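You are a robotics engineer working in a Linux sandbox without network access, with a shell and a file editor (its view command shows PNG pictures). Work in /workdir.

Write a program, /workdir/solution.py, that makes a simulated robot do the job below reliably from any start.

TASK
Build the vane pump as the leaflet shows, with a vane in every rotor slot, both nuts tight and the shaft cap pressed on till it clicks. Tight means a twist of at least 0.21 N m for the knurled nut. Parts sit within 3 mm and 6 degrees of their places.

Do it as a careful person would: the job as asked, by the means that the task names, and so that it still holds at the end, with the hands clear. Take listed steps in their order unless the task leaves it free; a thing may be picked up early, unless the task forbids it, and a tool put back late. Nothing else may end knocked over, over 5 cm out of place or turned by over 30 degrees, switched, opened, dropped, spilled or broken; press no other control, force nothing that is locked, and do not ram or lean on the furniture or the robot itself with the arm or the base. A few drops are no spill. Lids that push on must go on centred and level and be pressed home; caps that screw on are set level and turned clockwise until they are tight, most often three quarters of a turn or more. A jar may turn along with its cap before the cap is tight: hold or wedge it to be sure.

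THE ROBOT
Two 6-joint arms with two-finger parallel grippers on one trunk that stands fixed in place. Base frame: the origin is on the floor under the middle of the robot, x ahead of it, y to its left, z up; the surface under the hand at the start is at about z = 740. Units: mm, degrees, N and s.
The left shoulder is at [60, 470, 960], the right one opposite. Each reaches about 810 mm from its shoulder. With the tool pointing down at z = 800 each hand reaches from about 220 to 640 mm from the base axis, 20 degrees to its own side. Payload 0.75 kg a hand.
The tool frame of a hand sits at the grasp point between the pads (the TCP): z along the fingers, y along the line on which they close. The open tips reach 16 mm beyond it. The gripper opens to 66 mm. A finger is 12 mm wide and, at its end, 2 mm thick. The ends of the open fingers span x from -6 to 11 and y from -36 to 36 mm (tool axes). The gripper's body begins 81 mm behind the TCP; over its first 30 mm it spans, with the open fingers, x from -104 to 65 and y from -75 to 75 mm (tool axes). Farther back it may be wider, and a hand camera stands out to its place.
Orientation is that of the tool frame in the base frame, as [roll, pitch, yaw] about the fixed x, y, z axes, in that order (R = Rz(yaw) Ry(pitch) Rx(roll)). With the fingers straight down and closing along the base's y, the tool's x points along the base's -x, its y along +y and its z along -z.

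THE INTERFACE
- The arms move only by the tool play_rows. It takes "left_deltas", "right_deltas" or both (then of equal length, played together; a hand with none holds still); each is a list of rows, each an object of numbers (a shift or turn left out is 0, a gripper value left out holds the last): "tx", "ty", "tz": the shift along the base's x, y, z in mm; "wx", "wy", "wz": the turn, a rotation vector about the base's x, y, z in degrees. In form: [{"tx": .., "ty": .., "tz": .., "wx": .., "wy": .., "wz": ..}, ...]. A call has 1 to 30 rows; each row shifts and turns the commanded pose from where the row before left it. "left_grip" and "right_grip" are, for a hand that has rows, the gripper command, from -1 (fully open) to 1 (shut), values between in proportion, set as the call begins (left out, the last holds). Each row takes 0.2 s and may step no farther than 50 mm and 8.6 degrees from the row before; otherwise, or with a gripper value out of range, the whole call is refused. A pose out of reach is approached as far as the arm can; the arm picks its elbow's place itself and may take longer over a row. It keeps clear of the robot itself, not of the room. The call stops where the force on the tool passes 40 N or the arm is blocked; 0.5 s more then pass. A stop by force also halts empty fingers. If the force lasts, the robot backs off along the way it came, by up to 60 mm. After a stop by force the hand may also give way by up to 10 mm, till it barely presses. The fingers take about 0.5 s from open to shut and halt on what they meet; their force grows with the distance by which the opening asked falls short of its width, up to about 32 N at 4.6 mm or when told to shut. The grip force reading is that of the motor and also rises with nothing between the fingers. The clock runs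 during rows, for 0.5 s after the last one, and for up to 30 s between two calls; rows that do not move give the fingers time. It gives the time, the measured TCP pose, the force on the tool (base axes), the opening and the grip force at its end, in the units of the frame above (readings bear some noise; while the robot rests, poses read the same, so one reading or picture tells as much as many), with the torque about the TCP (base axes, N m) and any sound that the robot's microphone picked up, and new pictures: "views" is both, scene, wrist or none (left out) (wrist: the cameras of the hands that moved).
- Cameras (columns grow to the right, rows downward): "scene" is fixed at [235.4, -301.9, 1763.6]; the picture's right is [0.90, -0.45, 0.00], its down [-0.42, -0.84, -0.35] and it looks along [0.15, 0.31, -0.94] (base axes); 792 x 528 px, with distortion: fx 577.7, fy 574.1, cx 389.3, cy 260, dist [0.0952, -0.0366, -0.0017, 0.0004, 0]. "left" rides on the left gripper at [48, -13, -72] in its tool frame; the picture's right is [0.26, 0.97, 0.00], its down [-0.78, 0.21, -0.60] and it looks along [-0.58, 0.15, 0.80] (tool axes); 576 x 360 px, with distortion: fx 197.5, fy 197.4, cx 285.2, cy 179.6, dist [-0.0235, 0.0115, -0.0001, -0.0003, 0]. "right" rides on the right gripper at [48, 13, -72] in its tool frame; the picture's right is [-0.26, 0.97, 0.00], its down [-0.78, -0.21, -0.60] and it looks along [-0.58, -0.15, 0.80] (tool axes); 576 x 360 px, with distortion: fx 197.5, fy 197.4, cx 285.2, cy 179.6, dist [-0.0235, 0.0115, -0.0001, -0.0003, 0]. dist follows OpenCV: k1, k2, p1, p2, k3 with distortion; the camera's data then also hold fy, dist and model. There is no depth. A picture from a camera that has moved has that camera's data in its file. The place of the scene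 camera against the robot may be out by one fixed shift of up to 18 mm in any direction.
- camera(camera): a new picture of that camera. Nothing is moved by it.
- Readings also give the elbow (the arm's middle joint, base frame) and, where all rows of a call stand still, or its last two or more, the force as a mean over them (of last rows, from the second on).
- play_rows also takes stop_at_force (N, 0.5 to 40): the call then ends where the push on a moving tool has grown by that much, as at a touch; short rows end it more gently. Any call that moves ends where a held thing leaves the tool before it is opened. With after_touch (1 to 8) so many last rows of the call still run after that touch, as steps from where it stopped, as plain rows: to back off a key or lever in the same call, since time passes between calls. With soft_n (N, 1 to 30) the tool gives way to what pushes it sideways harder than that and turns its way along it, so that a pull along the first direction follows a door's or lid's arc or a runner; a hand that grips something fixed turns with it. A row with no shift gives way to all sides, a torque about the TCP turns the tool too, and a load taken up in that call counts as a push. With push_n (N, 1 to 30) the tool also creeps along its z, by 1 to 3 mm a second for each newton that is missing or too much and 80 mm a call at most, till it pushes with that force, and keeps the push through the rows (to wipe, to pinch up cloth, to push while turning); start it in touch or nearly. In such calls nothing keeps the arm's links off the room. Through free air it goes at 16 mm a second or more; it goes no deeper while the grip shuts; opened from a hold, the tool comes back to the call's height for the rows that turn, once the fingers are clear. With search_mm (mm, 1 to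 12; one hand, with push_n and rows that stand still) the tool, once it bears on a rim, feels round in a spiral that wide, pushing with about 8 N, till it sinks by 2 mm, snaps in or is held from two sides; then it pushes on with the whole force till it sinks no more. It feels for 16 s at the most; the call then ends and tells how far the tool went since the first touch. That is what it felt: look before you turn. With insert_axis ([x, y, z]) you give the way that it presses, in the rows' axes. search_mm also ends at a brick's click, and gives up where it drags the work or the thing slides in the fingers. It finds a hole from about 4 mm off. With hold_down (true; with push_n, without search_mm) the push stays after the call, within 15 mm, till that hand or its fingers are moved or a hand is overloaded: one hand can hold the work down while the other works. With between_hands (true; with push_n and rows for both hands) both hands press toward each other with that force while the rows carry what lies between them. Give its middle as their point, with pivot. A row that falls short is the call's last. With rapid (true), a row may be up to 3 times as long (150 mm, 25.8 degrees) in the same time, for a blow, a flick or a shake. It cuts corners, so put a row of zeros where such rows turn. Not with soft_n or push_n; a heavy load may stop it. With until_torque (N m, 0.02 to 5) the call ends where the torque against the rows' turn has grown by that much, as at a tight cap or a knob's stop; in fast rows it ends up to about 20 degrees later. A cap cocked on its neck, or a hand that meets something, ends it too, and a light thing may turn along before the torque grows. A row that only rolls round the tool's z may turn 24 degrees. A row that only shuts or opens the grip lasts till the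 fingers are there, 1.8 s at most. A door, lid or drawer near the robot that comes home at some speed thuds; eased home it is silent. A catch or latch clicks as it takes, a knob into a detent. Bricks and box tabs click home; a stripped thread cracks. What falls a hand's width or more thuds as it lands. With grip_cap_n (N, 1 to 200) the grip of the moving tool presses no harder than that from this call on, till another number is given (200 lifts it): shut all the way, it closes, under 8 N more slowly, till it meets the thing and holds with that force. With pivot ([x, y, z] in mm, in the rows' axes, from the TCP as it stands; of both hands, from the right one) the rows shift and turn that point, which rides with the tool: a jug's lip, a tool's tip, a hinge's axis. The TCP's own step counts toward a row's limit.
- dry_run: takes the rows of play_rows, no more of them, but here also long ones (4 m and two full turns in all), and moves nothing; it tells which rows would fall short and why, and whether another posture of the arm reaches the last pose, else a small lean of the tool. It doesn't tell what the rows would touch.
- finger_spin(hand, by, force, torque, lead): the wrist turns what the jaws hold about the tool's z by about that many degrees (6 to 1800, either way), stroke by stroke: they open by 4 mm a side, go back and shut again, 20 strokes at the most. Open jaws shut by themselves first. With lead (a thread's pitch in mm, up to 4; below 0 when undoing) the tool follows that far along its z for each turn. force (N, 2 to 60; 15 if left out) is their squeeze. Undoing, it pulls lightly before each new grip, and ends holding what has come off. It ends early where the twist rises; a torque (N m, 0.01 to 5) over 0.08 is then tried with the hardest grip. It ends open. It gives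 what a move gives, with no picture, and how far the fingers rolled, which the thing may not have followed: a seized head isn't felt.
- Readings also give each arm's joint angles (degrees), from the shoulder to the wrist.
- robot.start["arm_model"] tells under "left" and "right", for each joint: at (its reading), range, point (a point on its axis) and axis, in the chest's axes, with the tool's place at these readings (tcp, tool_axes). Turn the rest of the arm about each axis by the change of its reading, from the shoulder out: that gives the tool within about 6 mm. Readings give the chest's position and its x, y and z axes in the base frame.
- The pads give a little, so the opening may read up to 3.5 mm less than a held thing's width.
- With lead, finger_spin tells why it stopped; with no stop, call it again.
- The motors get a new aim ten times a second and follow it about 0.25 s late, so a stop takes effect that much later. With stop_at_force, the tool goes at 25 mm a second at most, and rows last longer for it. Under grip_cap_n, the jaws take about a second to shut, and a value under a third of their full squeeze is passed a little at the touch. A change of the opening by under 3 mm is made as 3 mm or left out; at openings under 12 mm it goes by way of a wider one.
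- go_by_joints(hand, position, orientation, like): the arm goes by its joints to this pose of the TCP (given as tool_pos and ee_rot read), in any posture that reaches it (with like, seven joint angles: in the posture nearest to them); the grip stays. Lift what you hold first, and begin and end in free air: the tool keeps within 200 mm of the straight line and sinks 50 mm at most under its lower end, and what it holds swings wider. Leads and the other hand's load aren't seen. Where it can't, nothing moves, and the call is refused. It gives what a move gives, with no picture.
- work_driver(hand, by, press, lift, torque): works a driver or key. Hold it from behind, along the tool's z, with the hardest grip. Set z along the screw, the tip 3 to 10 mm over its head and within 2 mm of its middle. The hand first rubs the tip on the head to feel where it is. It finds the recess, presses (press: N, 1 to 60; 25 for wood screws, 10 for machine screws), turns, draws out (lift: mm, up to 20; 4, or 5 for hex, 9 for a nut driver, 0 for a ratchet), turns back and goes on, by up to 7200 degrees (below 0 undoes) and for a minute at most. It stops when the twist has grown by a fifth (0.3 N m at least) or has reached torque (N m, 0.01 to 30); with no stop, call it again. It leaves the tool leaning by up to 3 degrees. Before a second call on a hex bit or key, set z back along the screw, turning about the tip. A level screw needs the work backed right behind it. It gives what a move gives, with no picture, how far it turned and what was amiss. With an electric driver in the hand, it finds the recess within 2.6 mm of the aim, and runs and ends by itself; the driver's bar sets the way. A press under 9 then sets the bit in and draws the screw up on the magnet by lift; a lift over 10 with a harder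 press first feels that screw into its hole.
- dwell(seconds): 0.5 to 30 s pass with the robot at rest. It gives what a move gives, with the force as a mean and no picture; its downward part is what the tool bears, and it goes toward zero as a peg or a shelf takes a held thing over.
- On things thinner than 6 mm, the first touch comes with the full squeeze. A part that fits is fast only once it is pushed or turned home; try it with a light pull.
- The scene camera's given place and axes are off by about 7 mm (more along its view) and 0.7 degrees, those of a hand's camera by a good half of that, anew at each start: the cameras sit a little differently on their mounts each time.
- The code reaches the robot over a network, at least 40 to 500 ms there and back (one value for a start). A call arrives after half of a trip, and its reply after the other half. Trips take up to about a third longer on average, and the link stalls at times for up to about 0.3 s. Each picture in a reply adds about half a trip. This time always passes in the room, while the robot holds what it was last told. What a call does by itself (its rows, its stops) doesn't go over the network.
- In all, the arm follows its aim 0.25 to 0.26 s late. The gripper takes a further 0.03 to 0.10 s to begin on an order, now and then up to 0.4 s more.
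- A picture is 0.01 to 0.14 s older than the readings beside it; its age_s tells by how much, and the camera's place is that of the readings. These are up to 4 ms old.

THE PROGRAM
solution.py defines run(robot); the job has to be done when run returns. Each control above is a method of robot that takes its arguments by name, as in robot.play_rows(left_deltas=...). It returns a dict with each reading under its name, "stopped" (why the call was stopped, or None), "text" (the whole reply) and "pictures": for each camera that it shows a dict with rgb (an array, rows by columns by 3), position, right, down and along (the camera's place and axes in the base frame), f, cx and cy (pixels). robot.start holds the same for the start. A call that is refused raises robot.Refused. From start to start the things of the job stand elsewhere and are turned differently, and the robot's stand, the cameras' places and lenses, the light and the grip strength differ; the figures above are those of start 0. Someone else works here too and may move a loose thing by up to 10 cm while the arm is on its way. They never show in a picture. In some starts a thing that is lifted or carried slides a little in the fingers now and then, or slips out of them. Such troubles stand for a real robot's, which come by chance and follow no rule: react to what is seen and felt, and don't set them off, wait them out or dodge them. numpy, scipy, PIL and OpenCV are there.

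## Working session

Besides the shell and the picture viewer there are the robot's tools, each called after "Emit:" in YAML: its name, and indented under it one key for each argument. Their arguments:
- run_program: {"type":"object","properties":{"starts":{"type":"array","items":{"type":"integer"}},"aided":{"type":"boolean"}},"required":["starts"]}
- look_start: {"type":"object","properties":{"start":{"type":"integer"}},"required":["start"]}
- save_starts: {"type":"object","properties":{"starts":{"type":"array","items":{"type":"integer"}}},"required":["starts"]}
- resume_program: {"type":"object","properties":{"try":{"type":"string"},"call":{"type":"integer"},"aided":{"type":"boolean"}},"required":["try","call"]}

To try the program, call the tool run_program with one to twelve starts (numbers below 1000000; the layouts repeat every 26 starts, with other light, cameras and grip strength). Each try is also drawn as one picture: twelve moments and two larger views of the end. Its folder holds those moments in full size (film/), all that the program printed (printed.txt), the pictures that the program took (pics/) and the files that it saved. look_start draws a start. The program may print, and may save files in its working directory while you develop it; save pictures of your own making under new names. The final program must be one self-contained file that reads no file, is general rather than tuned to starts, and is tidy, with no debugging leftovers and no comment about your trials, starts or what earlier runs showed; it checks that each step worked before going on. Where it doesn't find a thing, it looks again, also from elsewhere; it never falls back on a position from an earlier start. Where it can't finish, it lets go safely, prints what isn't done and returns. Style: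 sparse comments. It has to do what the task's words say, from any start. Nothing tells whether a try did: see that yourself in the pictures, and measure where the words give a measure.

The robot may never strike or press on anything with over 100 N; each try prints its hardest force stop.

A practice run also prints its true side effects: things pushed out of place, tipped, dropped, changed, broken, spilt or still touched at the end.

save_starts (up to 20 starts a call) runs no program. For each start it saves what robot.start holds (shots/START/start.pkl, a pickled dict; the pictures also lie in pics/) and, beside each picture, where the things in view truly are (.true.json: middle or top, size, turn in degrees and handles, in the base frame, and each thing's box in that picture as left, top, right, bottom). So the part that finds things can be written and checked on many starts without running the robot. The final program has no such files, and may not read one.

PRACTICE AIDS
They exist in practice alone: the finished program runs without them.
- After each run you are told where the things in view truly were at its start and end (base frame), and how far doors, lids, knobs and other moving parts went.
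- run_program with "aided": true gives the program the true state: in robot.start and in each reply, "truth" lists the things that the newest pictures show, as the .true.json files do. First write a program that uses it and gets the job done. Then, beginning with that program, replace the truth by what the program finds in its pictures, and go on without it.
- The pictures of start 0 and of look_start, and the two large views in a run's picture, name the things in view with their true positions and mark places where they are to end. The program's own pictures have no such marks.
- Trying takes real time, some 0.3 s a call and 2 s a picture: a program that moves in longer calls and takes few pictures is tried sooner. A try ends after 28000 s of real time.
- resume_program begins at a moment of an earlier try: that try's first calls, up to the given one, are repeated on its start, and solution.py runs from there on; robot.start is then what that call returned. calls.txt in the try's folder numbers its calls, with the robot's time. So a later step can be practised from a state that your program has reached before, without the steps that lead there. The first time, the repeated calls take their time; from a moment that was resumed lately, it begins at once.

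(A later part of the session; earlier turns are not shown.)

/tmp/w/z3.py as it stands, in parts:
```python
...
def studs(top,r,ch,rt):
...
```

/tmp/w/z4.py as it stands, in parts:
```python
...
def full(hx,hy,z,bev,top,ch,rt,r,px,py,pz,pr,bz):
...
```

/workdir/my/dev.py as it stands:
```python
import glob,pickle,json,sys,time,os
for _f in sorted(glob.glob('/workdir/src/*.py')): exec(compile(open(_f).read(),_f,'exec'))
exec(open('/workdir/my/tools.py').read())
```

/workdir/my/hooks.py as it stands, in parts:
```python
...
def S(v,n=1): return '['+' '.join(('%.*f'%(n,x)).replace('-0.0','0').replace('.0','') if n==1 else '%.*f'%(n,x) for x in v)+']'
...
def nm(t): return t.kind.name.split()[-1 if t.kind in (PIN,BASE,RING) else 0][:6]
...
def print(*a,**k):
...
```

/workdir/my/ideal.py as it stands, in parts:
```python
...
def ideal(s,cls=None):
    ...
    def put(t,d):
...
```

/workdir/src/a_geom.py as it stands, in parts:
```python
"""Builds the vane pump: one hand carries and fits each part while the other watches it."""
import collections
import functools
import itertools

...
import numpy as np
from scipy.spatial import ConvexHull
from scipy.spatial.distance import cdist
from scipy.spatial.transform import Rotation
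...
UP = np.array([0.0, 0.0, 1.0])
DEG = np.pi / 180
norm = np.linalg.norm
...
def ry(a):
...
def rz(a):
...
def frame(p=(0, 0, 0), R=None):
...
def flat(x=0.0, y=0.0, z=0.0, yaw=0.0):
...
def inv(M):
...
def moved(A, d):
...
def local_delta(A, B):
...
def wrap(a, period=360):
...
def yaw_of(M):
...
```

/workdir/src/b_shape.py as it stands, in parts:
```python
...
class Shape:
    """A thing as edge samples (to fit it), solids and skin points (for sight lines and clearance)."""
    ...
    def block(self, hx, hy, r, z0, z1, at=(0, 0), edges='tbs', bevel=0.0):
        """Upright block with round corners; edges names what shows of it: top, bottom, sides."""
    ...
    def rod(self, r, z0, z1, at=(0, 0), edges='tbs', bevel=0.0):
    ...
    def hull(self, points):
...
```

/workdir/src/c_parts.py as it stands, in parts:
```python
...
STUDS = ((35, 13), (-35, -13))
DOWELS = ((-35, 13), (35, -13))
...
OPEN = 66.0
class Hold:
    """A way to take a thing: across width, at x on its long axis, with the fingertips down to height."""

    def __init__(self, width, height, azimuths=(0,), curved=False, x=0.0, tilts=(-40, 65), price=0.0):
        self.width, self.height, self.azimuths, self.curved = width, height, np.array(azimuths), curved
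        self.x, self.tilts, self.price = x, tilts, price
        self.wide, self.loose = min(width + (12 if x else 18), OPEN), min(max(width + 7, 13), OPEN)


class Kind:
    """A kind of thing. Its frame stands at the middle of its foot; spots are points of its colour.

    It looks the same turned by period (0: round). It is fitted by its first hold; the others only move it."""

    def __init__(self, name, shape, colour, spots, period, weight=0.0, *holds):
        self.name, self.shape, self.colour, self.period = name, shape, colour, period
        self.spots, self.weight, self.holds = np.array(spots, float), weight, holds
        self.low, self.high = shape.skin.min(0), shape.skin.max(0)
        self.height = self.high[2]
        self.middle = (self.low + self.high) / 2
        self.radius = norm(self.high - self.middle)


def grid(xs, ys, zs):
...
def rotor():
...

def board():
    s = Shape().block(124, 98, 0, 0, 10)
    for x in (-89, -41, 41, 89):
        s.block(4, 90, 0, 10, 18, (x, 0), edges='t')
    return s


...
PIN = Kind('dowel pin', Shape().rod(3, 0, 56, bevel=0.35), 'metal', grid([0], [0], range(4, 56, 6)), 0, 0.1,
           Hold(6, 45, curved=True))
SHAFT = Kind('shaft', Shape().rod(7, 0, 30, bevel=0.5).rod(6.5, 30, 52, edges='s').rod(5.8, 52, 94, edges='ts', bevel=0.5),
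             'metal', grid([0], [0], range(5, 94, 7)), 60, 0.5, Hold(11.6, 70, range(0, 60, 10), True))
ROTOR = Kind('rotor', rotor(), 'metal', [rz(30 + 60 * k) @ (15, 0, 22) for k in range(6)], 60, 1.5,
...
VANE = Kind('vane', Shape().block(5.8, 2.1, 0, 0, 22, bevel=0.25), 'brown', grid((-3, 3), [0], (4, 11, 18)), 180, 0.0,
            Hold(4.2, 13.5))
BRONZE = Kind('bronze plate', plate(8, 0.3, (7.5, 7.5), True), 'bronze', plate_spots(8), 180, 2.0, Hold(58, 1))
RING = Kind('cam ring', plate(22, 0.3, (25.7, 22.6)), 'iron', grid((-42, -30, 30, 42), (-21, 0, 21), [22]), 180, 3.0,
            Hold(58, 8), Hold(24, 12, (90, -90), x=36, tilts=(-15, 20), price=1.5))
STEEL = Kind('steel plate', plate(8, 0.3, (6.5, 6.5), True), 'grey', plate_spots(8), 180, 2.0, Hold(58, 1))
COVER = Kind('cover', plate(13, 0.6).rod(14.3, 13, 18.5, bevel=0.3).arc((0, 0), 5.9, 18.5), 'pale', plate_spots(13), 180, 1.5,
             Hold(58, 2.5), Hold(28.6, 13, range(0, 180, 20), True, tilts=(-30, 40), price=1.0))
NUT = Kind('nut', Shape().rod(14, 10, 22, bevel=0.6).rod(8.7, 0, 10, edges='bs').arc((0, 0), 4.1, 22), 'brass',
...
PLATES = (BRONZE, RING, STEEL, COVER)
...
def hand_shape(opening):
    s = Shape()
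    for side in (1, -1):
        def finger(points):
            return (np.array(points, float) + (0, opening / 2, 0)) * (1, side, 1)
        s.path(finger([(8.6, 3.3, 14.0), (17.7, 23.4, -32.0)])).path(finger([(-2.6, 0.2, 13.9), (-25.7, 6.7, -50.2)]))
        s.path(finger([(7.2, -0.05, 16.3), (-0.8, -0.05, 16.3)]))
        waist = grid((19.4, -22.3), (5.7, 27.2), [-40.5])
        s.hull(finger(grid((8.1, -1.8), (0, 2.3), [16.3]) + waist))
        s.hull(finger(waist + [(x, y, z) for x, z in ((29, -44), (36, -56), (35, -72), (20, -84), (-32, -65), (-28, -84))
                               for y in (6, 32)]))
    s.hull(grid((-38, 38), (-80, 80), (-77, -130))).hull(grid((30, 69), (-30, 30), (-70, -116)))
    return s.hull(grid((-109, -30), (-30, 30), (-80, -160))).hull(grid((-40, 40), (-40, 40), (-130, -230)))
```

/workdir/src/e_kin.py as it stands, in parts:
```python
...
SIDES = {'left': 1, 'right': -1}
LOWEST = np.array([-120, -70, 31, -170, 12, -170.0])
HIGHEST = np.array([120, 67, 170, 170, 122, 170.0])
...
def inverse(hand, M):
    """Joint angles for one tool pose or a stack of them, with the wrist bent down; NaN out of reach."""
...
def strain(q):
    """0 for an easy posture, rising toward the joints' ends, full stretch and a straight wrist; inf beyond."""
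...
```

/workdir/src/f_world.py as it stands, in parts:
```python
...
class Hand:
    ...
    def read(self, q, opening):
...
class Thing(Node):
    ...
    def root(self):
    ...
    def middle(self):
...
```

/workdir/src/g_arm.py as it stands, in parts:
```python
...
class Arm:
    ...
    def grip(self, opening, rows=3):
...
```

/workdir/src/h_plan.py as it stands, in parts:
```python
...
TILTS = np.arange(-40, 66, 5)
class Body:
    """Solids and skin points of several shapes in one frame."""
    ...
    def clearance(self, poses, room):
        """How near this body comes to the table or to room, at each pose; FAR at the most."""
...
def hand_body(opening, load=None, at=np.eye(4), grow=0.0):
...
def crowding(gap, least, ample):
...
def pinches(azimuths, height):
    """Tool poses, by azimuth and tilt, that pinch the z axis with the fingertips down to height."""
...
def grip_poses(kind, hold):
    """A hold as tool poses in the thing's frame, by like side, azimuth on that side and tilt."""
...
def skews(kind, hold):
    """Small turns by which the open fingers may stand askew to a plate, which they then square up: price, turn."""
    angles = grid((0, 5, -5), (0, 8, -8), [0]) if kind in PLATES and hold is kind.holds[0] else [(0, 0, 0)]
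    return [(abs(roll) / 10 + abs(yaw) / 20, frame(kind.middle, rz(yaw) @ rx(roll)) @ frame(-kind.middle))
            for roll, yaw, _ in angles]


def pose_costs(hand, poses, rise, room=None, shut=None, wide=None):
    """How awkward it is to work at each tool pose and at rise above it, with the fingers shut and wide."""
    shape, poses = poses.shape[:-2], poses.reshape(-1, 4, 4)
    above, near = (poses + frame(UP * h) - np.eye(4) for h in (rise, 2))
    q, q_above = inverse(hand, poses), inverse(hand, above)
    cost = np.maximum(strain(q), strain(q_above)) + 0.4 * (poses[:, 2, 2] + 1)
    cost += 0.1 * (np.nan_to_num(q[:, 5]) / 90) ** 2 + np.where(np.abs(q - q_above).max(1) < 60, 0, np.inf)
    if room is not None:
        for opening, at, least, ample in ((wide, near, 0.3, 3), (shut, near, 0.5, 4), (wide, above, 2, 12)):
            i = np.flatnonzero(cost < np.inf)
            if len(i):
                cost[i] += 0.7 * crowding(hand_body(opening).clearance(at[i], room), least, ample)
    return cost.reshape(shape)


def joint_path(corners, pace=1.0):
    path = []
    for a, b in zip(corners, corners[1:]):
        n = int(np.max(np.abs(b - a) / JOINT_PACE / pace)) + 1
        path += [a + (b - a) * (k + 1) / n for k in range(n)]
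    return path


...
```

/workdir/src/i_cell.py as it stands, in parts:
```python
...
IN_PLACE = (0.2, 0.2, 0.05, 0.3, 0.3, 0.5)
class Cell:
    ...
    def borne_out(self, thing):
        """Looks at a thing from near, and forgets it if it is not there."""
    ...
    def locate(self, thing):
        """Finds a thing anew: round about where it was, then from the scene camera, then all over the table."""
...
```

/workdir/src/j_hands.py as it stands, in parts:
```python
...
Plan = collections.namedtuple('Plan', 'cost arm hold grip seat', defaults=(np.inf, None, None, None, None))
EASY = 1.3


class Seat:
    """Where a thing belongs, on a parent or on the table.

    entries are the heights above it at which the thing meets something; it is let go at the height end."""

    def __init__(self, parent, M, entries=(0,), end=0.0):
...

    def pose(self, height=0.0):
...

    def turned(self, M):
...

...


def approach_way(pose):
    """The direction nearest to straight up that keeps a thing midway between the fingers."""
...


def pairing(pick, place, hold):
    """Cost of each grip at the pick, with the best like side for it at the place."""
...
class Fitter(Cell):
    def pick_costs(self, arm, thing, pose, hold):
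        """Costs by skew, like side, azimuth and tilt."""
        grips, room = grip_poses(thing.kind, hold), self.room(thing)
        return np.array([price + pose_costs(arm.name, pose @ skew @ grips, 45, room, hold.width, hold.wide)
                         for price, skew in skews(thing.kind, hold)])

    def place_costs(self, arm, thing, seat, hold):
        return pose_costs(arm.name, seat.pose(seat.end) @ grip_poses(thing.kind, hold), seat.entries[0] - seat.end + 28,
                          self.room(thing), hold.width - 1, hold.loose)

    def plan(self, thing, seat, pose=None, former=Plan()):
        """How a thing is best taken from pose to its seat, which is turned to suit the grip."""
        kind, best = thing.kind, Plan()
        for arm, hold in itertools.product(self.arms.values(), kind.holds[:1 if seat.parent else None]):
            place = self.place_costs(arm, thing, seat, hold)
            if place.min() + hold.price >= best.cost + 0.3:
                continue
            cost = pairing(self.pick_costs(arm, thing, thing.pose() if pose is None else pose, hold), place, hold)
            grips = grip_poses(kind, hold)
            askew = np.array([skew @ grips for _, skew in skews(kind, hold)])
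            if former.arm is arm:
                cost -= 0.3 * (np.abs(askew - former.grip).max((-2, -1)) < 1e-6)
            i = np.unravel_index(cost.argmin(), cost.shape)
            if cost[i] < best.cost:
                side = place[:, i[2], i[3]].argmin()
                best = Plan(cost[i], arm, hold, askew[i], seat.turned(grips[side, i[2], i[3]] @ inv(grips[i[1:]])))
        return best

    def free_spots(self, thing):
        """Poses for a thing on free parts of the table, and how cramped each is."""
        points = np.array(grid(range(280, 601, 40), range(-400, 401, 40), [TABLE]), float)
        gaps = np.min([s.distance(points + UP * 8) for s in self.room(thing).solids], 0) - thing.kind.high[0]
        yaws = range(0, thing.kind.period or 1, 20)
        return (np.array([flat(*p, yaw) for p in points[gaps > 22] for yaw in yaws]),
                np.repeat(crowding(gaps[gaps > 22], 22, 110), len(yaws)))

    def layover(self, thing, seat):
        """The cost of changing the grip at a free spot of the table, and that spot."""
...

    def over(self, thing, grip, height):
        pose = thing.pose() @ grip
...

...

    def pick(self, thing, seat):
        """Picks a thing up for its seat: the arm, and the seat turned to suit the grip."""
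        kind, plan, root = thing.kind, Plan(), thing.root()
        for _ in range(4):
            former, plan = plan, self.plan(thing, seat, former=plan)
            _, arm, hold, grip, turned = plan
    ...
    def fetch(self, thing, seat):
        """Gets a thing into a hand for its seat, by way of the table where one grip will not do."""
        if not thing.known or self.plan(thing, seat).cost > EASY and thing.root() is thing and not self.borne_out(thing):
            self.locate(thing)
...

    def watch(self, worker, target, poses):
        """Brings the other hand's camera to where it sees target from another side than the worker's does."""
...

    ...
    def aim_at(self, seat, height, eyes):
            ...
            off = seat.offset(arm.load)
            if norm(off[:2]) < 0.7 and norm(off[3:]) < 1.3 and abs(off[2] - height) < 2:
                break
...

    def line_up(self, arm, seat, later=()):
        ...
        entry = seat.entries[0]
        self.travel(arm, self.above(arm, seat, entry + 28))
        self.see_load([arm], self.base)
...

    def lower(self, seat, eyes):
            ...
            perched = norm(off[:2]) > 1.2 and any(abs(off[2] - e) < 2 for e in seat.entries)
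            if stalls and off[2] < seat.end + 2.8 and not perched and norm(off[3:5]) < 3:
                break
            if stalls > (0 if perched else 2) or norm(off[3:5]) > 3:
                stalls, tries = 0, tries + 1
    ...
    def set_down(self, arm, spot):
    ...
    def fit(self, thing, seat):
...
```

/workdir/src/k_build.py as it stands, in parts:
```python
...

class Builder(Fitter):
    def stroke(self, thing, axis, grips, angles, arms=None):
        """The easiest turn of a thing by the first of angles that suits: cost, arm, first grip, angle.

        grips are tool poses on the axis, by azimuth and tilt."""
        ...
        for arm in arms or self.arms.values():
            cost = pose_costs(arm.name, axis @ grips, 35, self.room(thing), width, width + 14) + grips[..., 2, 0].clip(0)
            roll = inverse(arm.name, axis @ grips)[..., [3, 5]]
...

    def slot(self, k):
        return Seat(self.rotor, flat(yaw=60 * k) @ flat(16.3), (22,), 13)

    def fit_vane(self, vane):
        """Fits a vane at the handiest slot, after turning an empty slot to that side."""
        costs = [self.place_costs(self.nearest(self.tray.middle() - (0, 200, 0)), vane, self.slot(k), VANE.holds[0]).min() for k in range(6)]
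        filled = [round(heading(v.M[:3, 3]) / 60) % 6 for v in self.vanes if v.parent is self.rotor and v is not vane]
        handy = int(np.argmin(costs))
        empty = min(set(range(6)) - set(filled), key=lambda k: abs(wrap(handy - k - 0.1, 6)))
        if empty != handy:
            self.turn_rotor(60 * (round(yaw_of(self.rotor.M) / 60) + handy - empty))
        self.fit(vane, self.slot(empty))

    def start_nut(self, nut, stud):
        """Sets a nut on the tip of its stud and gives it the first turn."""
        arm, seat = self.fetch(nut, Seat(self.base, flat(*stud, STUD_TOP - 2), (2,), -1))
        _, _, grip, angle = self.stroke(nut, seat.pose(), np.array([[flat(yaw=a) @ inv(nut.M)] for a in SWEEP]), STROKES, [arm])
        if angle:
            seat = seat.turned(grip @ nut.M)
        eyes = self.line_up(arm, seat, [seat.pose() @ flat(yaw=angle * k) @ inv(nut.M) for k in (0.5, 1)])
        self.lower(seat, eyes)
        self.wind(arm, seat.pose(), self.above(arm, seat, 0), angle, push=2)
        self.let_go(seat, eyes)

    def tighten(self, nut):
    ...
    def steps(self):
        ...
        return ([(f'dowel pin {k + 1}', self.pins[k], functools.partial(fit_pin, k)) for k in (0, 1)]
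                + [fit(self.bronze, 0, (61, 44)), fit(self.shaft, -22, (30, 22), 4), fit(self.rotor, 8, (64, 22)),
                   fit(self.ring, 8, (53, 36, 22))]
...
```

View /workdir/my/a.png

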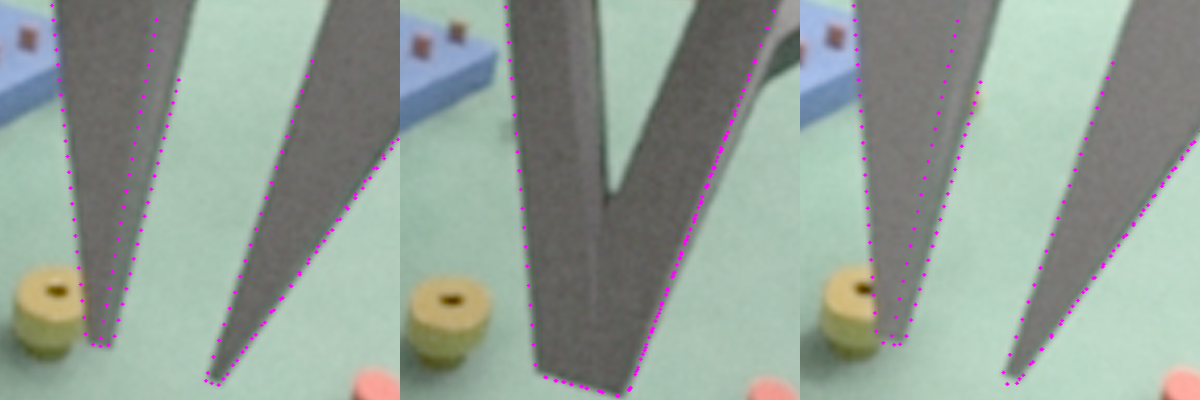

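```bash
cd /tmp/w; cat > g1.py <<'E'
exec(open('/tmp/w/z.py').read())
def room_of(B):
    s=Shape().rod(5.8,30,72).block(48,29,15.5,0,30)
    for st,d in zip(STUDS,DOWELS): s.rod(3.8,0,59.5,st).rod(2.75,59.5,61,st).rod(3,0,44,d)
    s.block(87.3,57.2,4.5,-62,-47)
    P=[s.skin]
    for (x,y),r,z1 in [((0,0),5.8,72)]+[(st,3.8,60) for st in STUDS]+[(d,3,44) for d in DOWELS]:
        P+=[[(x+r*np.cos(a),y+r*np.sin(a),z) for a in np.arange(0,6.28,.4) for z in np.arange(z1,32,-2.5)]]
    s.skin=np.vstack(P)
    return Body([(s,B)])
def options(depth,sink):
    O=[];G=[]
    for mode,azs,offs in (('T',(0,180),(-3,0,3,5)),('L',(90,-90),(0,))):
        for az in azs:
          for off in offs:
            for lean in (0,8,16) if mode=='L' else (0,):
              for psi in (0,4,-4):
                P=pinches([az],22-depth)[0]
                for t,g in zip(TILTS,P):
                    V=flat(16.5+lean*.05,0,30-sink,psi)@frame(R=ry(lean))
                    O.append((mode,az,off,lean,psi,t));G.append(V@flat(off)@g)
    return O,np.array(G)
LOWEST[2]=26
depth,sink=float(sys.argv[1]),float(sys.argv[2])
O,G=options(depth,sink);L=np.array([o[0]=='L' for o in O]);pen=np.array([o[3]/40+abs(o[4])/20+abs(o[2])/20 for o in O])
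R=room_of(flat(0,0,802,-90));gap={}
for phi in (-150,150,-90,90,-30,30):
    P=flat(0,0,802,phi)@G;g=np.zeros(len(G))
    for m,w in ((L,15),(~L,7)):
        g[m]=np.minimum(hand_body(w).clearance(P[m],R),hand_body(w-4).clearance(P[m],R))
    gap[phi]=g
for bx,by in [(480,-100),(480,-50),(480,0),(480,50),(480,100),(530,-50),(530,0),(530,50),(530,100)]:
    print((bx,by))
    for phi in gap:
        o='   %4d'%phi;P=flat(bx,by,802,phi)@G
        for h in ('right','left'):
            st=np.maximum(strain(inverse(h,P)),strain(inverse(h,P+frame(UP*(sink+8))-np.eye(4))))
            for m in (~L,L):
                val=np.where(m&(st<1.3),np.minimum(gap[phi],4)-pen-st*.5,-99);i=val.argmax()
                o+=' | %-30s'%('%s%s %.1f az%d o%d l%d y%d t%d s%.1f'%(h[0],O[i][0],gap[phi][i],*O[i][1:],st[i]) if val[i]>-3.5 else '')
        print(o)
E
python g1.py 6 5
```

```text
(480, -100)
   -150 | rT 4.6 az180 o0 l0 y0 t20 s0.0 | rL 4.7 az90 o0 l16 y0 t-35 s0.0 |                                | lL 5.2 az90 o0 l16 y0 t40 s0.0
    150 | rT 4.2 az0 o0 l0 y0 t-25 s0.0  | rL 3.9 az-90 o0 l16 y0 t25 s0.0 | lT 4.2 az180 o0 l0 y0 t50 s0.0 | lL 3.5 az90 o0 l16 y4 t35 s0.9
    -90 | rT 2.2 az180 o0 l0 y4 t15 s0.0 | rL 2.1 az90 o0 l16 y0 t20 s0.0 | lT -1.7 az0 o5 l0 y0 t55 s1.3  |                               
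     90 | rT 2.1 az0 o0 l0 y4 t-5 s0.5   | rL -1.9 az-90 o0 l16 y-4 t15 s0.5 |                                |                               
    -30 | rT 4.5 az0 o0 l0 y0 t-10 s0.3  | rL 4.2 az90 o0 l16 y4 t25 s0.0 | lT -1.7 az0 o5 l0 y0 t55 s0.0  |                               
     30 | rT 4.5 az0 o5 l0 y0 t0 s0.5    | rL 0.3 az90 o0 l8 y0 t50 s0.6  |                                | lL 5.5 az-90 o0 l16 y0 t45 s0.0
(480, -50)
   -150 | rT 4.1 az0 o0 l0 y0 t-25 s0.0  | rL 4.7 az90 o0 l16 y0 t-35 s0.0 |                                | lL 4.4 az90 o0 l16 y0 t30 s0.0
    150 | rT 4.2 az180 o0 l0 y0 t50 s0.0 | rL 4.3 az-90 o0 l16 y0 t30 s0.0 | lT 4.1 az180 o0 l0 y0 t30 s0.0 | lL 4.2 az90 o0 l16 y4 t30 s0.0
    -90 | rT 2.2 az180 o0 l0 y4 t15 s0.0 | rL 2.1 az90 o0 l16 y0 t20 s0.0 | lT -1.6 az0 o5 l0 y0 t40 s0.3  | lL -2.3 az90 o0 l0 y0 t65 s0.7
     90 | rT 0.9 az0 o5 l0 y0 t10 s0.6   | rL -3.1 az-90 o0 l0 y4 t65 s0.0 | lT 1.3 az180 o-3 l0 y4 t25 s0.7 | lL -1.2 az-90 o0 l16 y-4 t10 s0.5
    -30 | rT 0.9 az0 o5 l0 y4 t10 s0.8   | rL 4.2 az90 o0 l16 y4 t25 s0.0 | lT -1.4 az0 o5 l0 y0 t35 s0.1  |                               
     30 | rT 1.0 az0 o5 l0 y0 t10 s0.4   |                                |                                | lL 4.7 az90 o0 l16 y0 t-35 s0.0
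(480, 0)
   -150 | rT 4.1 az0 o0 l0 y0 t-25 s0.0  | rL 4.7 az90 o0 l16 y0 t-35 s0.0 |                                | lL 4.4 az90 o0 l16 y0 t30 s0.0
    150 |                                | rL 4.3 az-90 o0 l16 y0 t30 s0.0 | lT 4.2 az0 o0 l0 y0 t-25 s0.0  | lL 4.1 az90 o0 l16 y4 t25 s0.0
    -90 | rT 2.2 az180 o0 l0 y4 t15 s0.4 | rL 2.1 az90 o0 l16 y0 t20 s0.0 | lT -0.9 az0 o5 l0 y0 t25 s0.3  | lL 0.7 az90 o0 l8 y4 t50 s0.1 
     90 | rT -0.9 az0 o5 l0 y0 t25 s0.3  | rL -3.1 az-90 o0 l0 y4 t65 s0.0 | lT 2.2 az180 o0 l0 y4 t15 s0.2 | lL 1.5 az-90 o0 l16 y0 t-5 s0.7
    -30 |                                | rL 4.2 az90 o0 l16 y4 t30 s0.0 | lT -0.7 az0 o5 l0 y0 t20 s0.5  |                               
     30 | rT -0.7 az0 o5 l0 y0 t20 s0.5  |                                |                                | lL 4.7 az90 o0 l16 y0 t-35 s0.0
(480, 50)
   -150 | rT 4.1 az180 o0 l0 y0 t65 s0.0 | rL 4.7 az90 o0 l16 y0 t-35 s0.0 | lT 4.1 az180 o0 l0 y0 t50 s0.0 | lL 4.4 az90 o0 l16 y0 t30 s0.0
    150 |                                | rL 4.3 az-90 o0 l16 y0 t30 s0.0 | lT 4.2 az0 o0 l0 y0 t-25 s0.0  | lL 4.3 az-90 o0 l16 y0 t30 s0.0
    -90 | rT 0.1 az180 o-3 l0 y-4 t25 s0.7 | rL 2.1 az90 o0 l16 y0 t20 s0.0 | lT 1.1 az0 o5 l0 y0 t10 s0.6   | lL 1.6 az90 o0 l16 y4 t35 s0.3
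     90 | rT -1.6 az0 o5 l0 y0 t50 s0.0  | rL -3.1 az-90 o0 l0 y4 t65 s0.1 | lT 2.2 az180 o0 l0 y4 t15 s0.0 | lL 2.2 az-90 o0 l16 y4 t-15 s0.3
    -30 |                                | rL 4.2 az90 o0 l16 y4 t30 s0.7 | lT 1.3 az0 o5 l0 y0 t10 s0.4   | lL -2.7 az-90 o0 l0 y4 t65 s0.3
     30 | rT -1.4 az0 o5 l0 y0 t35 s0.1  |                                | lT 0.2 az0 o3 l0 y0 t10 s1.0   | lL 4.7 az90 o0 l16 y0 t-35 s0.0
(480, 100)
   -150 | rT 4.1 az180 o0 l0 y0 t50 s0.0 | rL 5.9 az-90 o0 l16 y-4 t45 s0.6 | lT 4.1 az0 o0 l0 y0 t-25 s0.0  | lL 4.0 az90 o0 l16 y0 t25 s0.0
    150 |                                | rL 5.1 az-90 o0 l16 y0 t40 s0.0 | lT 4.6 az180 o0 l0 y0 t20 s0.0 | lL 5.1 az90 o0 l16 y0 t-40 s0.0
    -90 |                                | rL 1.9 az90 o0 l16 y4 t30 s0.3 | lT 2.1 az0 o0 l0 y4 t-5 s0.7   | lL 2.1 az90 o0 l16 y0 t20 s0.0
     90 | rT -1.7 az0 o5 l0 y0 t55 s1.3  |                                | lT 2.2 az180 o0 l0 y4 t15 s0.0 | lL 2.1 az90 o0 l16 y0 t20 s0.0
    -30 |                                | rL 2.7 az90 o0 l16 y4 t45 s0.1 | lT 4.5 az0 o5 l0 y0 t0 s0.5    | lL 1.5 az-90 o0 l8 y0 t65 s1.1
     30 | rT -1.7 az0 o5 l0 y0 t55 s0.0  |                                | lT 4.4 az0 o0 l0 y0 t-10 s0.3  | lL 4.7 az90 o0 l16 y0 t-35 s0.0
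(530, -50)
   -150 | rT 4.6 az180 o0 l0 y0 t20 s0.0 | rL 4.7 az90 o0 l16 y0 t-35 s0.0 |                                | lL 5.2 az90 o0 l16 y0 t40 s0.0
    150 | rT 4.1 az180 o0 l0 y4 t50 s0.4 | rL 4.3 az-90 o0 l16 y0 t30 s0.0 | lT 4.0 az180 o0 l0 y0 t35 s0.0 | lL 3.5 az90 o0 l16 y4 t35 s1.3
    -90 | rT 2.2 az180 o0 l0 y4 t15 s0.9 | rL 2.1 az90 o0 l16 y0 t20 s0.0 | lT -2.6 az0 o-3 l0 y0 t55 s1.2 |                               
     90 | rT -1.1 az0 o5 l0 y0 t30 s0.2  | rL -3.1 az-90 o0 l0 y4 t65 s0.0 |                                |                               
    -30 | rT -2.6 az0 o5 l0 y4 t45 s0.9  | rL 4.2 az90 o0 l16 y4 t30 s0.0 | lT -1.6 az0 o5 l0 y0 t45 s0.1  |                               
     30 | rT -0.7 az0 o5 l0 y0 t20 s0.4  |                                |                                | lL 5.5 az-90 o0 l16 y0 t45 s0.1
(530, 0)
   -150 | rT 4.4 az180 o0 l0 y0 t25 s0.0 | rL 4.7 az-90 o0 l16 y0 t35 s0.0 |                                | lL 4.4 az90 o0 l16 y0 t30 s0.0
    150 |                                | rL 4.3 az-90 o0 l16 y0 t30 s0.0 | lT 4.1 az180 o0 l0 y0 t30 s0.0 | lL 4.2 az90 o0 l16 y4 t30 s0.0
    -90 | rT -0.2 az180 o-3 l0 y4 t30 s1.1 | rL 2.1 az90 o0 l16 y0 t20 s0.0 | lT -1.7 az0 o5 l0 y0 t50 s0.0  | lL -0.3 az90 o0 l8 y0 t55 s0.6
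     90 | rT -1.6 az0 o5 l0 y0 t50 s0.0  | rL -3.1 az-90 o0 l0 y4 t65 s0.0 | lT -0.2 az180 o-3 l0 y4 t30 s0.3 | lL -1.2 az-90 o0 l16 y-4 t10 s0.5
    -30 |                                | rL 3.7 az90 o0 l16 y4 t35 s0.2 | lT -1.4 az0 o5 l0 y0 t35 s0.0  |                               
     30 | rT -1.4 az0 o5 l0 y0 t35 s0.0  |                                |                                | lL 5.1 az-90 o0 l16 y0 t40 s0.0
(530, 50)
   -150 | rT 4.1 az180 o0 l0 y0 t50 s0.1 | rL 5.5 az-90 o0 l16 y-4 t40 s1.1 | lT 4.1 az180 o0 l0 y-4 t50 s0.4 | lL 4.4 az90 o0 l16 y0 t30 s0.0
    150 |                                | rL 5.1 az-90 o0 l16 y0 t40 s0.0 | lT 4.6 az180 o0 l0 y0 t20 s0.0 | lL 3.9 az-90 o0 l16 y0 t25 s0.2
    -90 |                                | rL 2.0 az90 o0 l16 y4 t25 s0.3 | lT -0.9 az0 o5 l0 y0 t25 s0.6  | lL 0.7 az90 o0 l8 y4 t50 s0.0 
     90 | rT -2.6 az0 o-3 l0 y0 t55 s1.2 |                                | lT 2.2 az180 o0 l0 y4 t15 s0.5 | lL 1.0 az-90 o0 l16 y-4 t0 s0.5
    -30 |                                | rL 2.7 az90 o0 l16 y4 t45 s0.2 | lT -0.7 az0 o5 l0 y0 t20 s0.4  |                               
     30 | rT -1.7 az0 o5 l0 y0 t50 s0.0  |                                | lT -2.6 az0 o5 l0 y-4 t45 s0.9 | lL 4.7 az90 o0 l16 y0 t-35 s0.0
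(530, 100)
   -150 | rT 4.1 az180 o0 l0 y0 t50 s0.0 |                                | lT 4.1 az180 o0 l0 y0 t50 s0.0 | lL 4.4 az90 o0 l16 y0 t30 s0.0
    150 |                                | rL 5.6 az-90 o0 l16 y0 t45 s0.2 | lT 4.6 az180 o0 l0 y0 t20 s0.0 | lL 4.7 az90 o0 l16 y0 t-35 s0.0
    -90 |                                | rL 0.1 az90 o0 l16 y4 t45 s0.8 | lT 0.8 az0 o5 l0 y4 t10 s0.9   | lL 1.9 az90 o0 l16 y4 t30 s0.3
     90 |                                |                                | lT 2.2 az180 o0 l0 y4 t15 s0.0 | lL 1.8 az-90 o0 l16 y4 t-10 s0.3
    -30 |                                | rL 1.2 az90 o0 l16 y4 t60 s0.3 | lT 1.3 az0 o5 l0 y0 t10 s0.6   |                               
     30 | rT -1.8 az0 o5 l0 y0 t65 s0.8  |                                | lT -0.1 az0 o5 l0 y0 t15 s0.7  | lL 4.7 az90 o0 l16 y0 t-35 s0.0
```

```bash
cd /workdir; cp -r src /tmp/w/src_ctx3; python - <<'E'
import re
def sub(f,a,b,n=1):
    s=open(f).read();assert s.count(a)>=1,(f,a);open(f,'w').write(s.replace(a,b) if n==0 else s.replace(a,b,n))
f='src/c_parts.py'
sub(f,'''    """A way to take a thing: across width, at x on its long axis, with the fingertips down to height."""

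    def __init__(self, width, height, azimuths=(0,), curved=False, x=0.0, tilts=(-40, 65), price=0.0):
        self.width, self.height, self.azimuths, self.curved = width, height, np.array(azimuths), curved
        self.x, self.tilts, self.price = x, tilts, price
        self.wide, self.loose = min(width + (12 if x else 18), OPEN), min(max(width + 7, 13), OPEN)
''','''    """A way to take a thing: across width, at x on its long axis, with the fingertips down to height.

    A spare hold only serves to move the thing to a handier place."""

    def __init__(self, width, height, azimuths=(0,), curved=False, x=0.0, tilts=(-40, 65), price=0.0, spare=False):
        self.width, self.height, self.azimuths, self.curved = width, height, np.array(azimuths), curved
        self.x, self.tilts, self.price, self.spare = x, tilts, price, spare
        self.wide, self.loose = min(width + (12 if x else 18), OPEN), min(width + (7 if curved or width > 20 else 4.5), OPEN)
''')
sub(f,"It looks the same turned by period (0: round). It is fitted by its first hold; the others only move it.","It looks the same turned by period (0: round).")
sub(f,"        self.radius = norm(self.high - self.middle)\n","        self.radius = norm(self.high - self.middle)\n        self.slant = max(3, 100 / self.radius)\n")
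sub(f,"Shape().rod(7, 0, 30, bevel=0.5).rod(6.5, 30, 52, edges='s').rod(5.8, 52, 94, edges='ts', bevel=0.5),\n             'metal'","shaft(), 'metal'")
sub(f,"def board():","""def shaft():
    s = Shape().rod(5.1, 0, 13, edges='bs').rod(7, 13, 30, bevel=0.3).rod(6.7, 30, 52, edges='s')
    return s.rod(5.8, 52, 94, edges='ts', bevel=0.5)


def board():""")
sub(f,"            Hold(4.2, 13.5))","            Hold(4.2, 14), Hold(4.2, 16, (0, 180), x=4, price=0.4), Hold(11.6, 15, (90,), price=0.3))")
sub(f,"tilts=(-15, 20), price=1.5))","tilts=(-15, 20), price=1.5, spare=True))")
sub(f,"tilts=(-30, 40), price=1.0))","tilts=(-30, 40), price=1.0, spare=True))")
sub(f,"""        s.hull(finger(grid((8.1, -1.8), (0, 2.3), [16.3]) + waist))
""","""        tip = grid((8.1, -1.8), (0, 2.1), [16.3])
        s.hull(finger(np.vstack(np.linspace(tip, waist, 17))))
""")
sub('src/e_kin.py',"LOWEST = np.array([-120, -70, 31,","LOWEST = np.array([-120, -70, 25,")
f='src/h_plan.py'
s=open(f).read();a=s.index('def pose_costs');b=s.index('def joint_path')
s=s[:a]+'''def pose_costs(hand, poses, rise, room=None, first=None, then=None):
    """How awkward it is to come down by rise to each tool pose, with the fingers at one opening and then at another."""
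    shape, poses = poses.shape[:-2], poses.reshape(-1, 4, 4)
    above, near = (poses + frame(shift) - np.eye(4) for shift in (rise, 1.5 * UP))
    q, q_above = inverse(hand, poses), inverse(hand, above)
    cost = np.maximum(strain(q), strain(q_above)) + 0.4 * (poses[:, 2, 2] + 1)
    cost += 0.1 * (np.nan_to_num(q[:, 5]) / 90) ** 2 + np.where(np.abs(q - q_above).max(1) < 60, 0, np.inf)
    if room is not None:
        for opening, at, least, ample, weight in ((first, near, -0.5, 4, 3), (then, near, -2.5, 3, 1), (first, above, 1, 10, 0.7)):
            i = np.flatnonzero(cost < np.inf)
            if len(i):
                cost[i] += weight * crowding(hand_body(opening).clearance(at[i], room), least, ample)
    return cost.reshape(shape)


'''+s[b:]
s=s.replace("if kind in PLATES and hold is kind.holds[0] else","if kind in PLATES and not hold.spare else")
open(f,'w').write(s)
f='src/j_hands.py'
s=open(f).read();a=s.index('class Seat');b=s.index('def approach_way')
s=s[:a]+'''@dataclasses.dataclass(eq=False)
class Seat:
    """Where a thing belongs, on a parent or on the table.

    entries are the heights above it at which the thing meets something; it is let go at the height end.
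    It comes down from the side that drift points to. ways are its choices of price, lean and end."""
    parent: Thing
    M: np.ndarray
    entries: tuple = (0,)
    end: float = 0.0
    drift: tuple = (0, 0, 0)
    lean: tuple = (0, 0, 0)
    ways: tuple = ()

    def pose(self, height=0.0):
        shift = UP * height + np.multiply(self.drift, max(height - self.entries[0] - 4, 0))
        return (self.parent.pose() if self.parent else np.eye(4)) @ moved(self.M, np.r_[shift, self.lean])

    def turned(self, M):
        return dataclasses.replace(self, M=self.M @ M)

    def choices(self):
        return [(price, dataclasses.replace(self, lean=lean, end=end)) for price, lean, end in self.ways] or [(0, self)]

    def offset(self, thing):
        M = inv(self.parent.pose()) @ thing.pose() if self.parent else thing.pose()
        return local_delta(self.M, moved(M, -np.r_[0, 0, 0, self.lean]))


'''+s[b:]
a=s.index('    def pick_costs');b=s.index('    def free_spots')
s=s[:a]+'''    def pick_costs(self, arm, thing, pose, hold):
        """Costs by skew, like side, azimuth and tilt."""
        grips, room = grip_poses(thing.kind, hold), self.room(thing)
        return np.array([price + pose_costs(arm.name, pose @ skew @ grips, 45 * UP, room, hold.wide, hold.width)
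                         for price, skew in skews(thing.kind, hold)])

    def place_costs(self, arm, kind, seat, hold, room):
        """Costs by the seat's choice, like side, azimuth and tilt."""
        return np.array([price + pose_costs(arm.name, way.pose(way.end) @ grip_poses(kind, hold),
                                            (way.pose(way.entries[0] + HOVER) - way.pose(way.end))[:3, 3], room,
                                            hold.width - 1, hold.loose) for price, way in seat.choices()])

    def places(self, thing, seat):
        """The costs of putting a thing on a seat, by arm and hold."""
        room = self.room(thing)
        return {(arm, hold): self.place_costs(arm, thing.kind, seat, hold, room)
                for arm in self.arms.values() for hold in thing.kind.holds if not (hold.spare and seat.parent)}

    def plan(self, thing, seat, places=None, pose=None, former=Plan()):
        """How a thing is best taken from pose to its seat, which is turned to suit the grip."""
        kind, best = thing.kind, Plan()
        for (arm, hold), place in (places or self.places(thing, seat)).items():
            if place.min() + hold.price >= best.cost + 0.3:
                continue
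            cost = pairing(self.pick_costs(arm, thing, thing.pose() if pose is None else pose, hold), place.min(0), hold)
            grips = grip_poses(kind, hold)
            askew = np.array([skew @ grips for _, skew in skews(kind, hold)])
            if former.arm is arm:
                cost -= 0.3 * (np.abs(askew - former.grip).max((-2, -1)) < 1e-6)
            i = np.unravel_index(cost.argmin(), cost.shape)
            if cost[i] < best.cost:
                way, side = np.unravel_index(place[..., i[2], i[3]].argmin(), place.shape[:2])
                turned = seat.choices()[way][1].turned(grips[side, i[2], i[3]] @ inv(grips[i[1:]]))
                best = Plan(cost[i], arm, hold, askew[i], turned)
        return best

'''+s[b:]
a=s.index('    def layover');b=s.index('    def over(')
s=s[:a]+'''    def layover(self, thing, seat, places):
        """The cost of changing the grip at a free spot of the table, and that spot."""
        kind = thing.kind
        spots, cramped = self.free_spots(thing)
        legs = np.full((2, len(spots)), np.inf)
        for arm, hold in itertools.product(self.arms.values(), kind.holds):
            there = pose_costs(arm.name, spots[:, None, None, None] @ grip_poses(kind, hold), 45 * UP)
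            pick = self.pick_costs(arm, thing, thing.pose(), hold).min(0)
            legs[0] = np.minimum(legs[0], pairing(pick, there, hold).min((1, 2, 3)))
            if (arm, hold) in places:
                legs[1] = np.minimum(legs[1], pairing(there, places[arm, hold].min(0), hold).min((1, 2, 3)))
        hoped, best = legs.sum(0), (np.inf, None)
        for i in np.argsort(hoped + 0.7 * cramped + norm(spots[:, :3, 3] - thing.middle(), axis=1) / 2000)[:90:3]:
            if hoped[i] < best[0] - 0.25:
                spot = Seat(None, spots[i])
                cost = self.plan(thing, spot).cost + self.plan(thing, seat, places, spots[i]).cost
                best = min(best, (cost, spot), key=lambda b: b[0])
        return best

'''+s[b:]
s=s.replace("EASY = 1.3\n","EASY = 1.3\nHOVER = 28.0\n")
s=s.replace('''    def pick(self, thing, seat):''','''    def pick(self, thing, seat, places=None):''')
s=s.replace('''        kind, plan, root = thing.kind, Plan(), thing.root()
''','''        kind, plan, root, places = thing.kind, Plan(), thing.root(), places or self.places(thing, seat)
''')
s=s.replace("self.plan(thing, seat, former=plan)","self.plan(thing, seat, places, former=plan)")
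a=s.index('        if not thing.known or self.plan(thing, seat).cost');b=s.index('    def watch(')
s=s[:a]+'''        places = self.places(thing, seat)
        if not thing.known or (self.plan(thing, seat, places).cost > EASY and thing.root() is thing
                               and not self.borne_out(thing)):
            self.locate(thing)
        cost = self.plan(thing, seat, places).cost
        if cost > EASY and thing.kind not in (PIN, SHAFT):
            detour, spot = self.layover(thing, seat, places)
            log('direct %.1f detour %.1f' % (cost, detour))
            if detour + (1.0 if thing.kind is VANE else 0.6) < cost:
                self.set_down(*self.pick(thing, spot))
        return self.pick(thing, seat, places)

'''+s[b:]
s=s.replace("self.above(arm, seat, entry + 28))","self.above(arm, seat, entry + HOVER))")
s=s.replace("norm(off[3:]) < 1.3 and","norm(off[3:]) < 0.43 * arm.load.kind.slant and")
s=s.replace("and not perched and norm(off[3:5]) < 3:","and not perched and norm(off[3:5]) < thing.kind.slant:")
s=s.replace("or norm(off[3:5]) > 3:","or norm(off[3:5]) > thing.kind.slant:")
open(f,'w').write(s)
sub('src/a_geom.py',"import collections\n","import collections\nimport dataclasses\n")
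sub('src/a_geom.py',"from scipy.spatial import ConvexHull\n","from scipy.optimize import linear_sum_assignment\nfrom scipy.spatial import ConvexHull\n")
f='src/k_build.py'
sub(f,"axis @ grips, 35, self.room(thing), width, width + 14)","axis @ grips, 35 * UP, self.room(thing), width + 14, width)")
s=open(f).read();a=s.index('    def slot(');b=s.index('    def start_nut')
s=s[:a]+'''    def slot(self, k):
        """The seat of a vane, which may enter leaning so that the fingers miss the shaft and the studs."""
        R = rz(60 * k)
        roomy = abs(wrap(yaw_of(self.rotor.M) + 60 * k, 180)) < 30
        ways = [(abs(side) / 15 + out / 25 + abs(yaw) / 15 + 0.3 * (end > 13), R @ (side, out, yaw), end)
                for side, out, yaw in grid((0, 6, -6), (0, 7, 14)[:2 + roomy], (0, 4, -4))
                for end in (13, 17) if end > 13 or not side and out < 8 * roomy + 1]
        return Seat(self.rotor, frame(R @ (16.6 if roomy else 16.1, 0, 0), R), (22,), 13, R @ (0.25, 0, 0), ways=ways)

    def share_slots(self):
        """Gives each vane the slot that it is most easily taken to."""
        costs = np.zeros((6, 6))
        for k in range(6):
            places = self.places(self.vanes[0], self.slot(k))
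            costs[:, k] = [min(self.plan(vane, self.slot(k), places).cost, 4) for vane in self.vanes]
        log(costs.round(1))
        self.slots = dict(zip(self.vanes, linear_sum_assignment(costs)[1]))

    def fit_vane(self, vane):
        if not self.slots:
            self.share_slots()
        self.fit(vane, self.slot(self.slots[vane]))

'''+s[b:]
s=s.replace("class Builder(Fitter):\n","class Builder(Fitter):\n    slots = None\n\n")
s=s.replace("fit(self.shaft, -22, (30, 22), 4)","fit(self.shaft, -22, (30, 17, 13), 4)")
open(f,'w').write(s)
E
cat > /tmp/w/pl.py <<'E'
exec(open('/tmp/w/z.py').read());exec(open('/workdir/my/ideal.py').read())
def log(*a): pass
def desc(p,t): return '%s%s t%d %s e%d'%(p.arm.name[0],t.kind.holds.index(p.hold),round(np.arcsin(-p.grip[2,0])/DEG),S(np.array(p.seat.lean)@p.seat.M[:3,:3],0) if np.any(p.seat.lean) else '',p.seat.end) if p.arm else ''
for s in map(int,sys.argv[1:]):
  c=ideal(s,Builder);o='%2d %s '%(s,S(c.base.M[:2,3],0));B=c.base;t0=time.time();v=''
  for t,seat in ((c.pins[0],Seat(B,flat(*DOWELS[0],-12),(12,),6)),(c.pins[1],Seat(B,flat(*DOWELS[1],-12),(12,),6)),(c.bronze,Seat(B,flat(),(61.5,44))),(c.shaft,Seat(B,flat(z=-22),(30,22),4)),(c.rotor,Seat(B,flat(z=8),(64,22))),(c.ring,Seat(B,flat(z=8),(53.5,36,22))),*[(v,None) for v in c.vanes],(c.steel,Seat(B,flat(z=30),(42,31.5,14))),(c.cover,Seat(B,flat(z=38),(34,23.5,6))),*[(n,Seat(B,flat(*st,59),(2,),-1)) for n,st in zip(c.nuts,STUDS) if n.known]):
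    if seat is None:
        if not c.slots: c.share_slots()
        seat=c.slot(c.slots[t])
    pl=c.places(t,seat);p=c.plan(t,seat,pl);d=np.inf
    if p.cost>EASY:
        if t.kind not in (PIN,SHAFT): d,spot=c.layover(t,seat,pl)
        if t.kind is not VANE: o+='%s %.1f (%.1f) | '%(nm(t)[:2],p.cost,d)
    if t.kind is VANE:
        if d+1<p.cost: p=c.plan(t,seat,pl,spot.M);v+='R%.1f/'%(d-p.cost)
        v+='%d:%.1f %s | '%(wrap(60*c.slots[t]-90),p.cost,desc(p,t))
    t.put(seat.parent,seat.M,IN_PLACE)
  print(o,'%.0fs'%(time.time()-t0),'\n     ',v,flush=True)
E
cd /tmp/w; (python pl.py 0 1 2 4 7 12 13 > a.txt 2>&1 &) ; timeout 550 python pl.py 14 17 18 21 23 6 ; cat a.txt
```

```text
14 [530 100] pi inf (inf) | ro 3.0 (0.1) |  27s 
      R0.0/-90:2.1 l2 t30 [-0 -14 -0] e17 | -150:0.6 r0 t50  e13 | R0.1/150:0.1 l0 t20  e13 | R0.0/90:1.2 l0 t15 [0 -0 4] e17 | R0.1/-30:2.7 l1 t20 [-0 -7 -0] e17 | R0.0/30:2.2 l1 t10 [6 -7 0] e17 | 
17 [529 -1]  24s 
      R0.5/90:2.9 l1 t15 [-6 7 4] e17 | -90:1.6 r2 t20 [-0 14 0] e17 | -150:0.2 r0 t25  e13 | R0.1/150:0.1 l0 t25  e13 | R0.1/30:3.4 l2 t40 [-6 7 -4] e17 | -30:inf  | 
18 [477 -56]  39s 
      -150:0.1 r0 t20  e13 | 150:0.3 r0 t20  e13 | 30:2.5 r1 t20 [0 7 0] e17 | -90:1.1 r0 t15 [-0 0 4] e17 | -30:1.6 r1 t10 [6 7 -0] e17 | 90:2.6 r1 t20 [-0 7 0] e17 | 
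21 [530 0] ri 1.4 (1.6) |  23s 
      -90:1.7 r2 t20 [-0 14 0] e17 | R0.0/90:2.9 l1 t15 [-6 7 4] e17 | -150:0.1 r0 t25  e13 | R0.1/150:0.1 l0 t25  e13 | -30:inf  | R0.0/30:3.3 l2 t40 [-6 7 -4] e17 | 
23 [481 1] nu inf (inf) |  28s 
      30:3.3 l2 t40 [-6 7 -4] e17 | R0.1/150:0.1 l0 t20  e13 | -150:0.2 r0 t20  e13 | -90:1.3 r0 t15 [-6 -0 0] e17 | R0.0/90:1.3 l0 t15 [0 -0 4] e17 | -30:inf  | 
 6 [480 100]  38s 
      -150:0.8 r0 t55  e13 | R0.0/-90:1.6 l0 t10 [-0 -7 0] e17 | R0.1/150:0.1 l0 t20  e13 | R0.0/90:1.2 l0 t15 [0 -0 4] e17 | R0.0/-30:1.4 l1 t15 [-0 -7 0] e17 | R0.0/30:0.8 l1 t0  e13 | 
 0 [481 0]  30s 
      R0.0/150:0.1 l0 t20  e13 | R0.0/90:1.3 l0 t15 [0 -0 4] e17 | R0.0/30:3.3 l2 t40 [-6 7 -4] e17 | -30:inf  | -150:0.1 r0 t20  e13 | -90:1.2 r0 t15 [-6 -0 0] e17 | 
 1 [476 96]  41s 
      R0.0/30:0.8 l1 t0  e13 | R0.0/-30:1.3 l1 t15 [-0 -7 0] e17 | -150:0.5 r0 t40  e13 | -90:2.5 r2 t30 [-0 14 -0] e17 | R0.0/150:0.1 l0 t20  e13 | R0.0/90:1.2 l0 t15 [0 -0 4] e17 | 
 2 [530 50]  26s 
      -90:2.2 r2 t30 [-0 14 -0] e17 | R0.2/90:1.6 l0 t15 [0 -0 4] e17 | -150:0.3 r0 t35  e13 | R0.1/150:0.1 l0 t20  e13 | -30:inf  | R0.1/30:3.3 l2 t40 [-6 7 -4] e17 | 
 4 [528 -58] br inf (1.4) | st 3.3 (2.5) | co 2.1 (0.3) |  36s 
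      150:0.9 r0 t45 [0 0 4] e13 | R0.1/90:4.8 l1 t50 [6 7 -0] e17 | R0.0/30:3.3 l2 t40 [-6 7 -4] e17 | -150:0.1 r0 t20  e13 | -30:inf  | -90:1.2 r0 t15 [-6 -0 0] e17 | 
```

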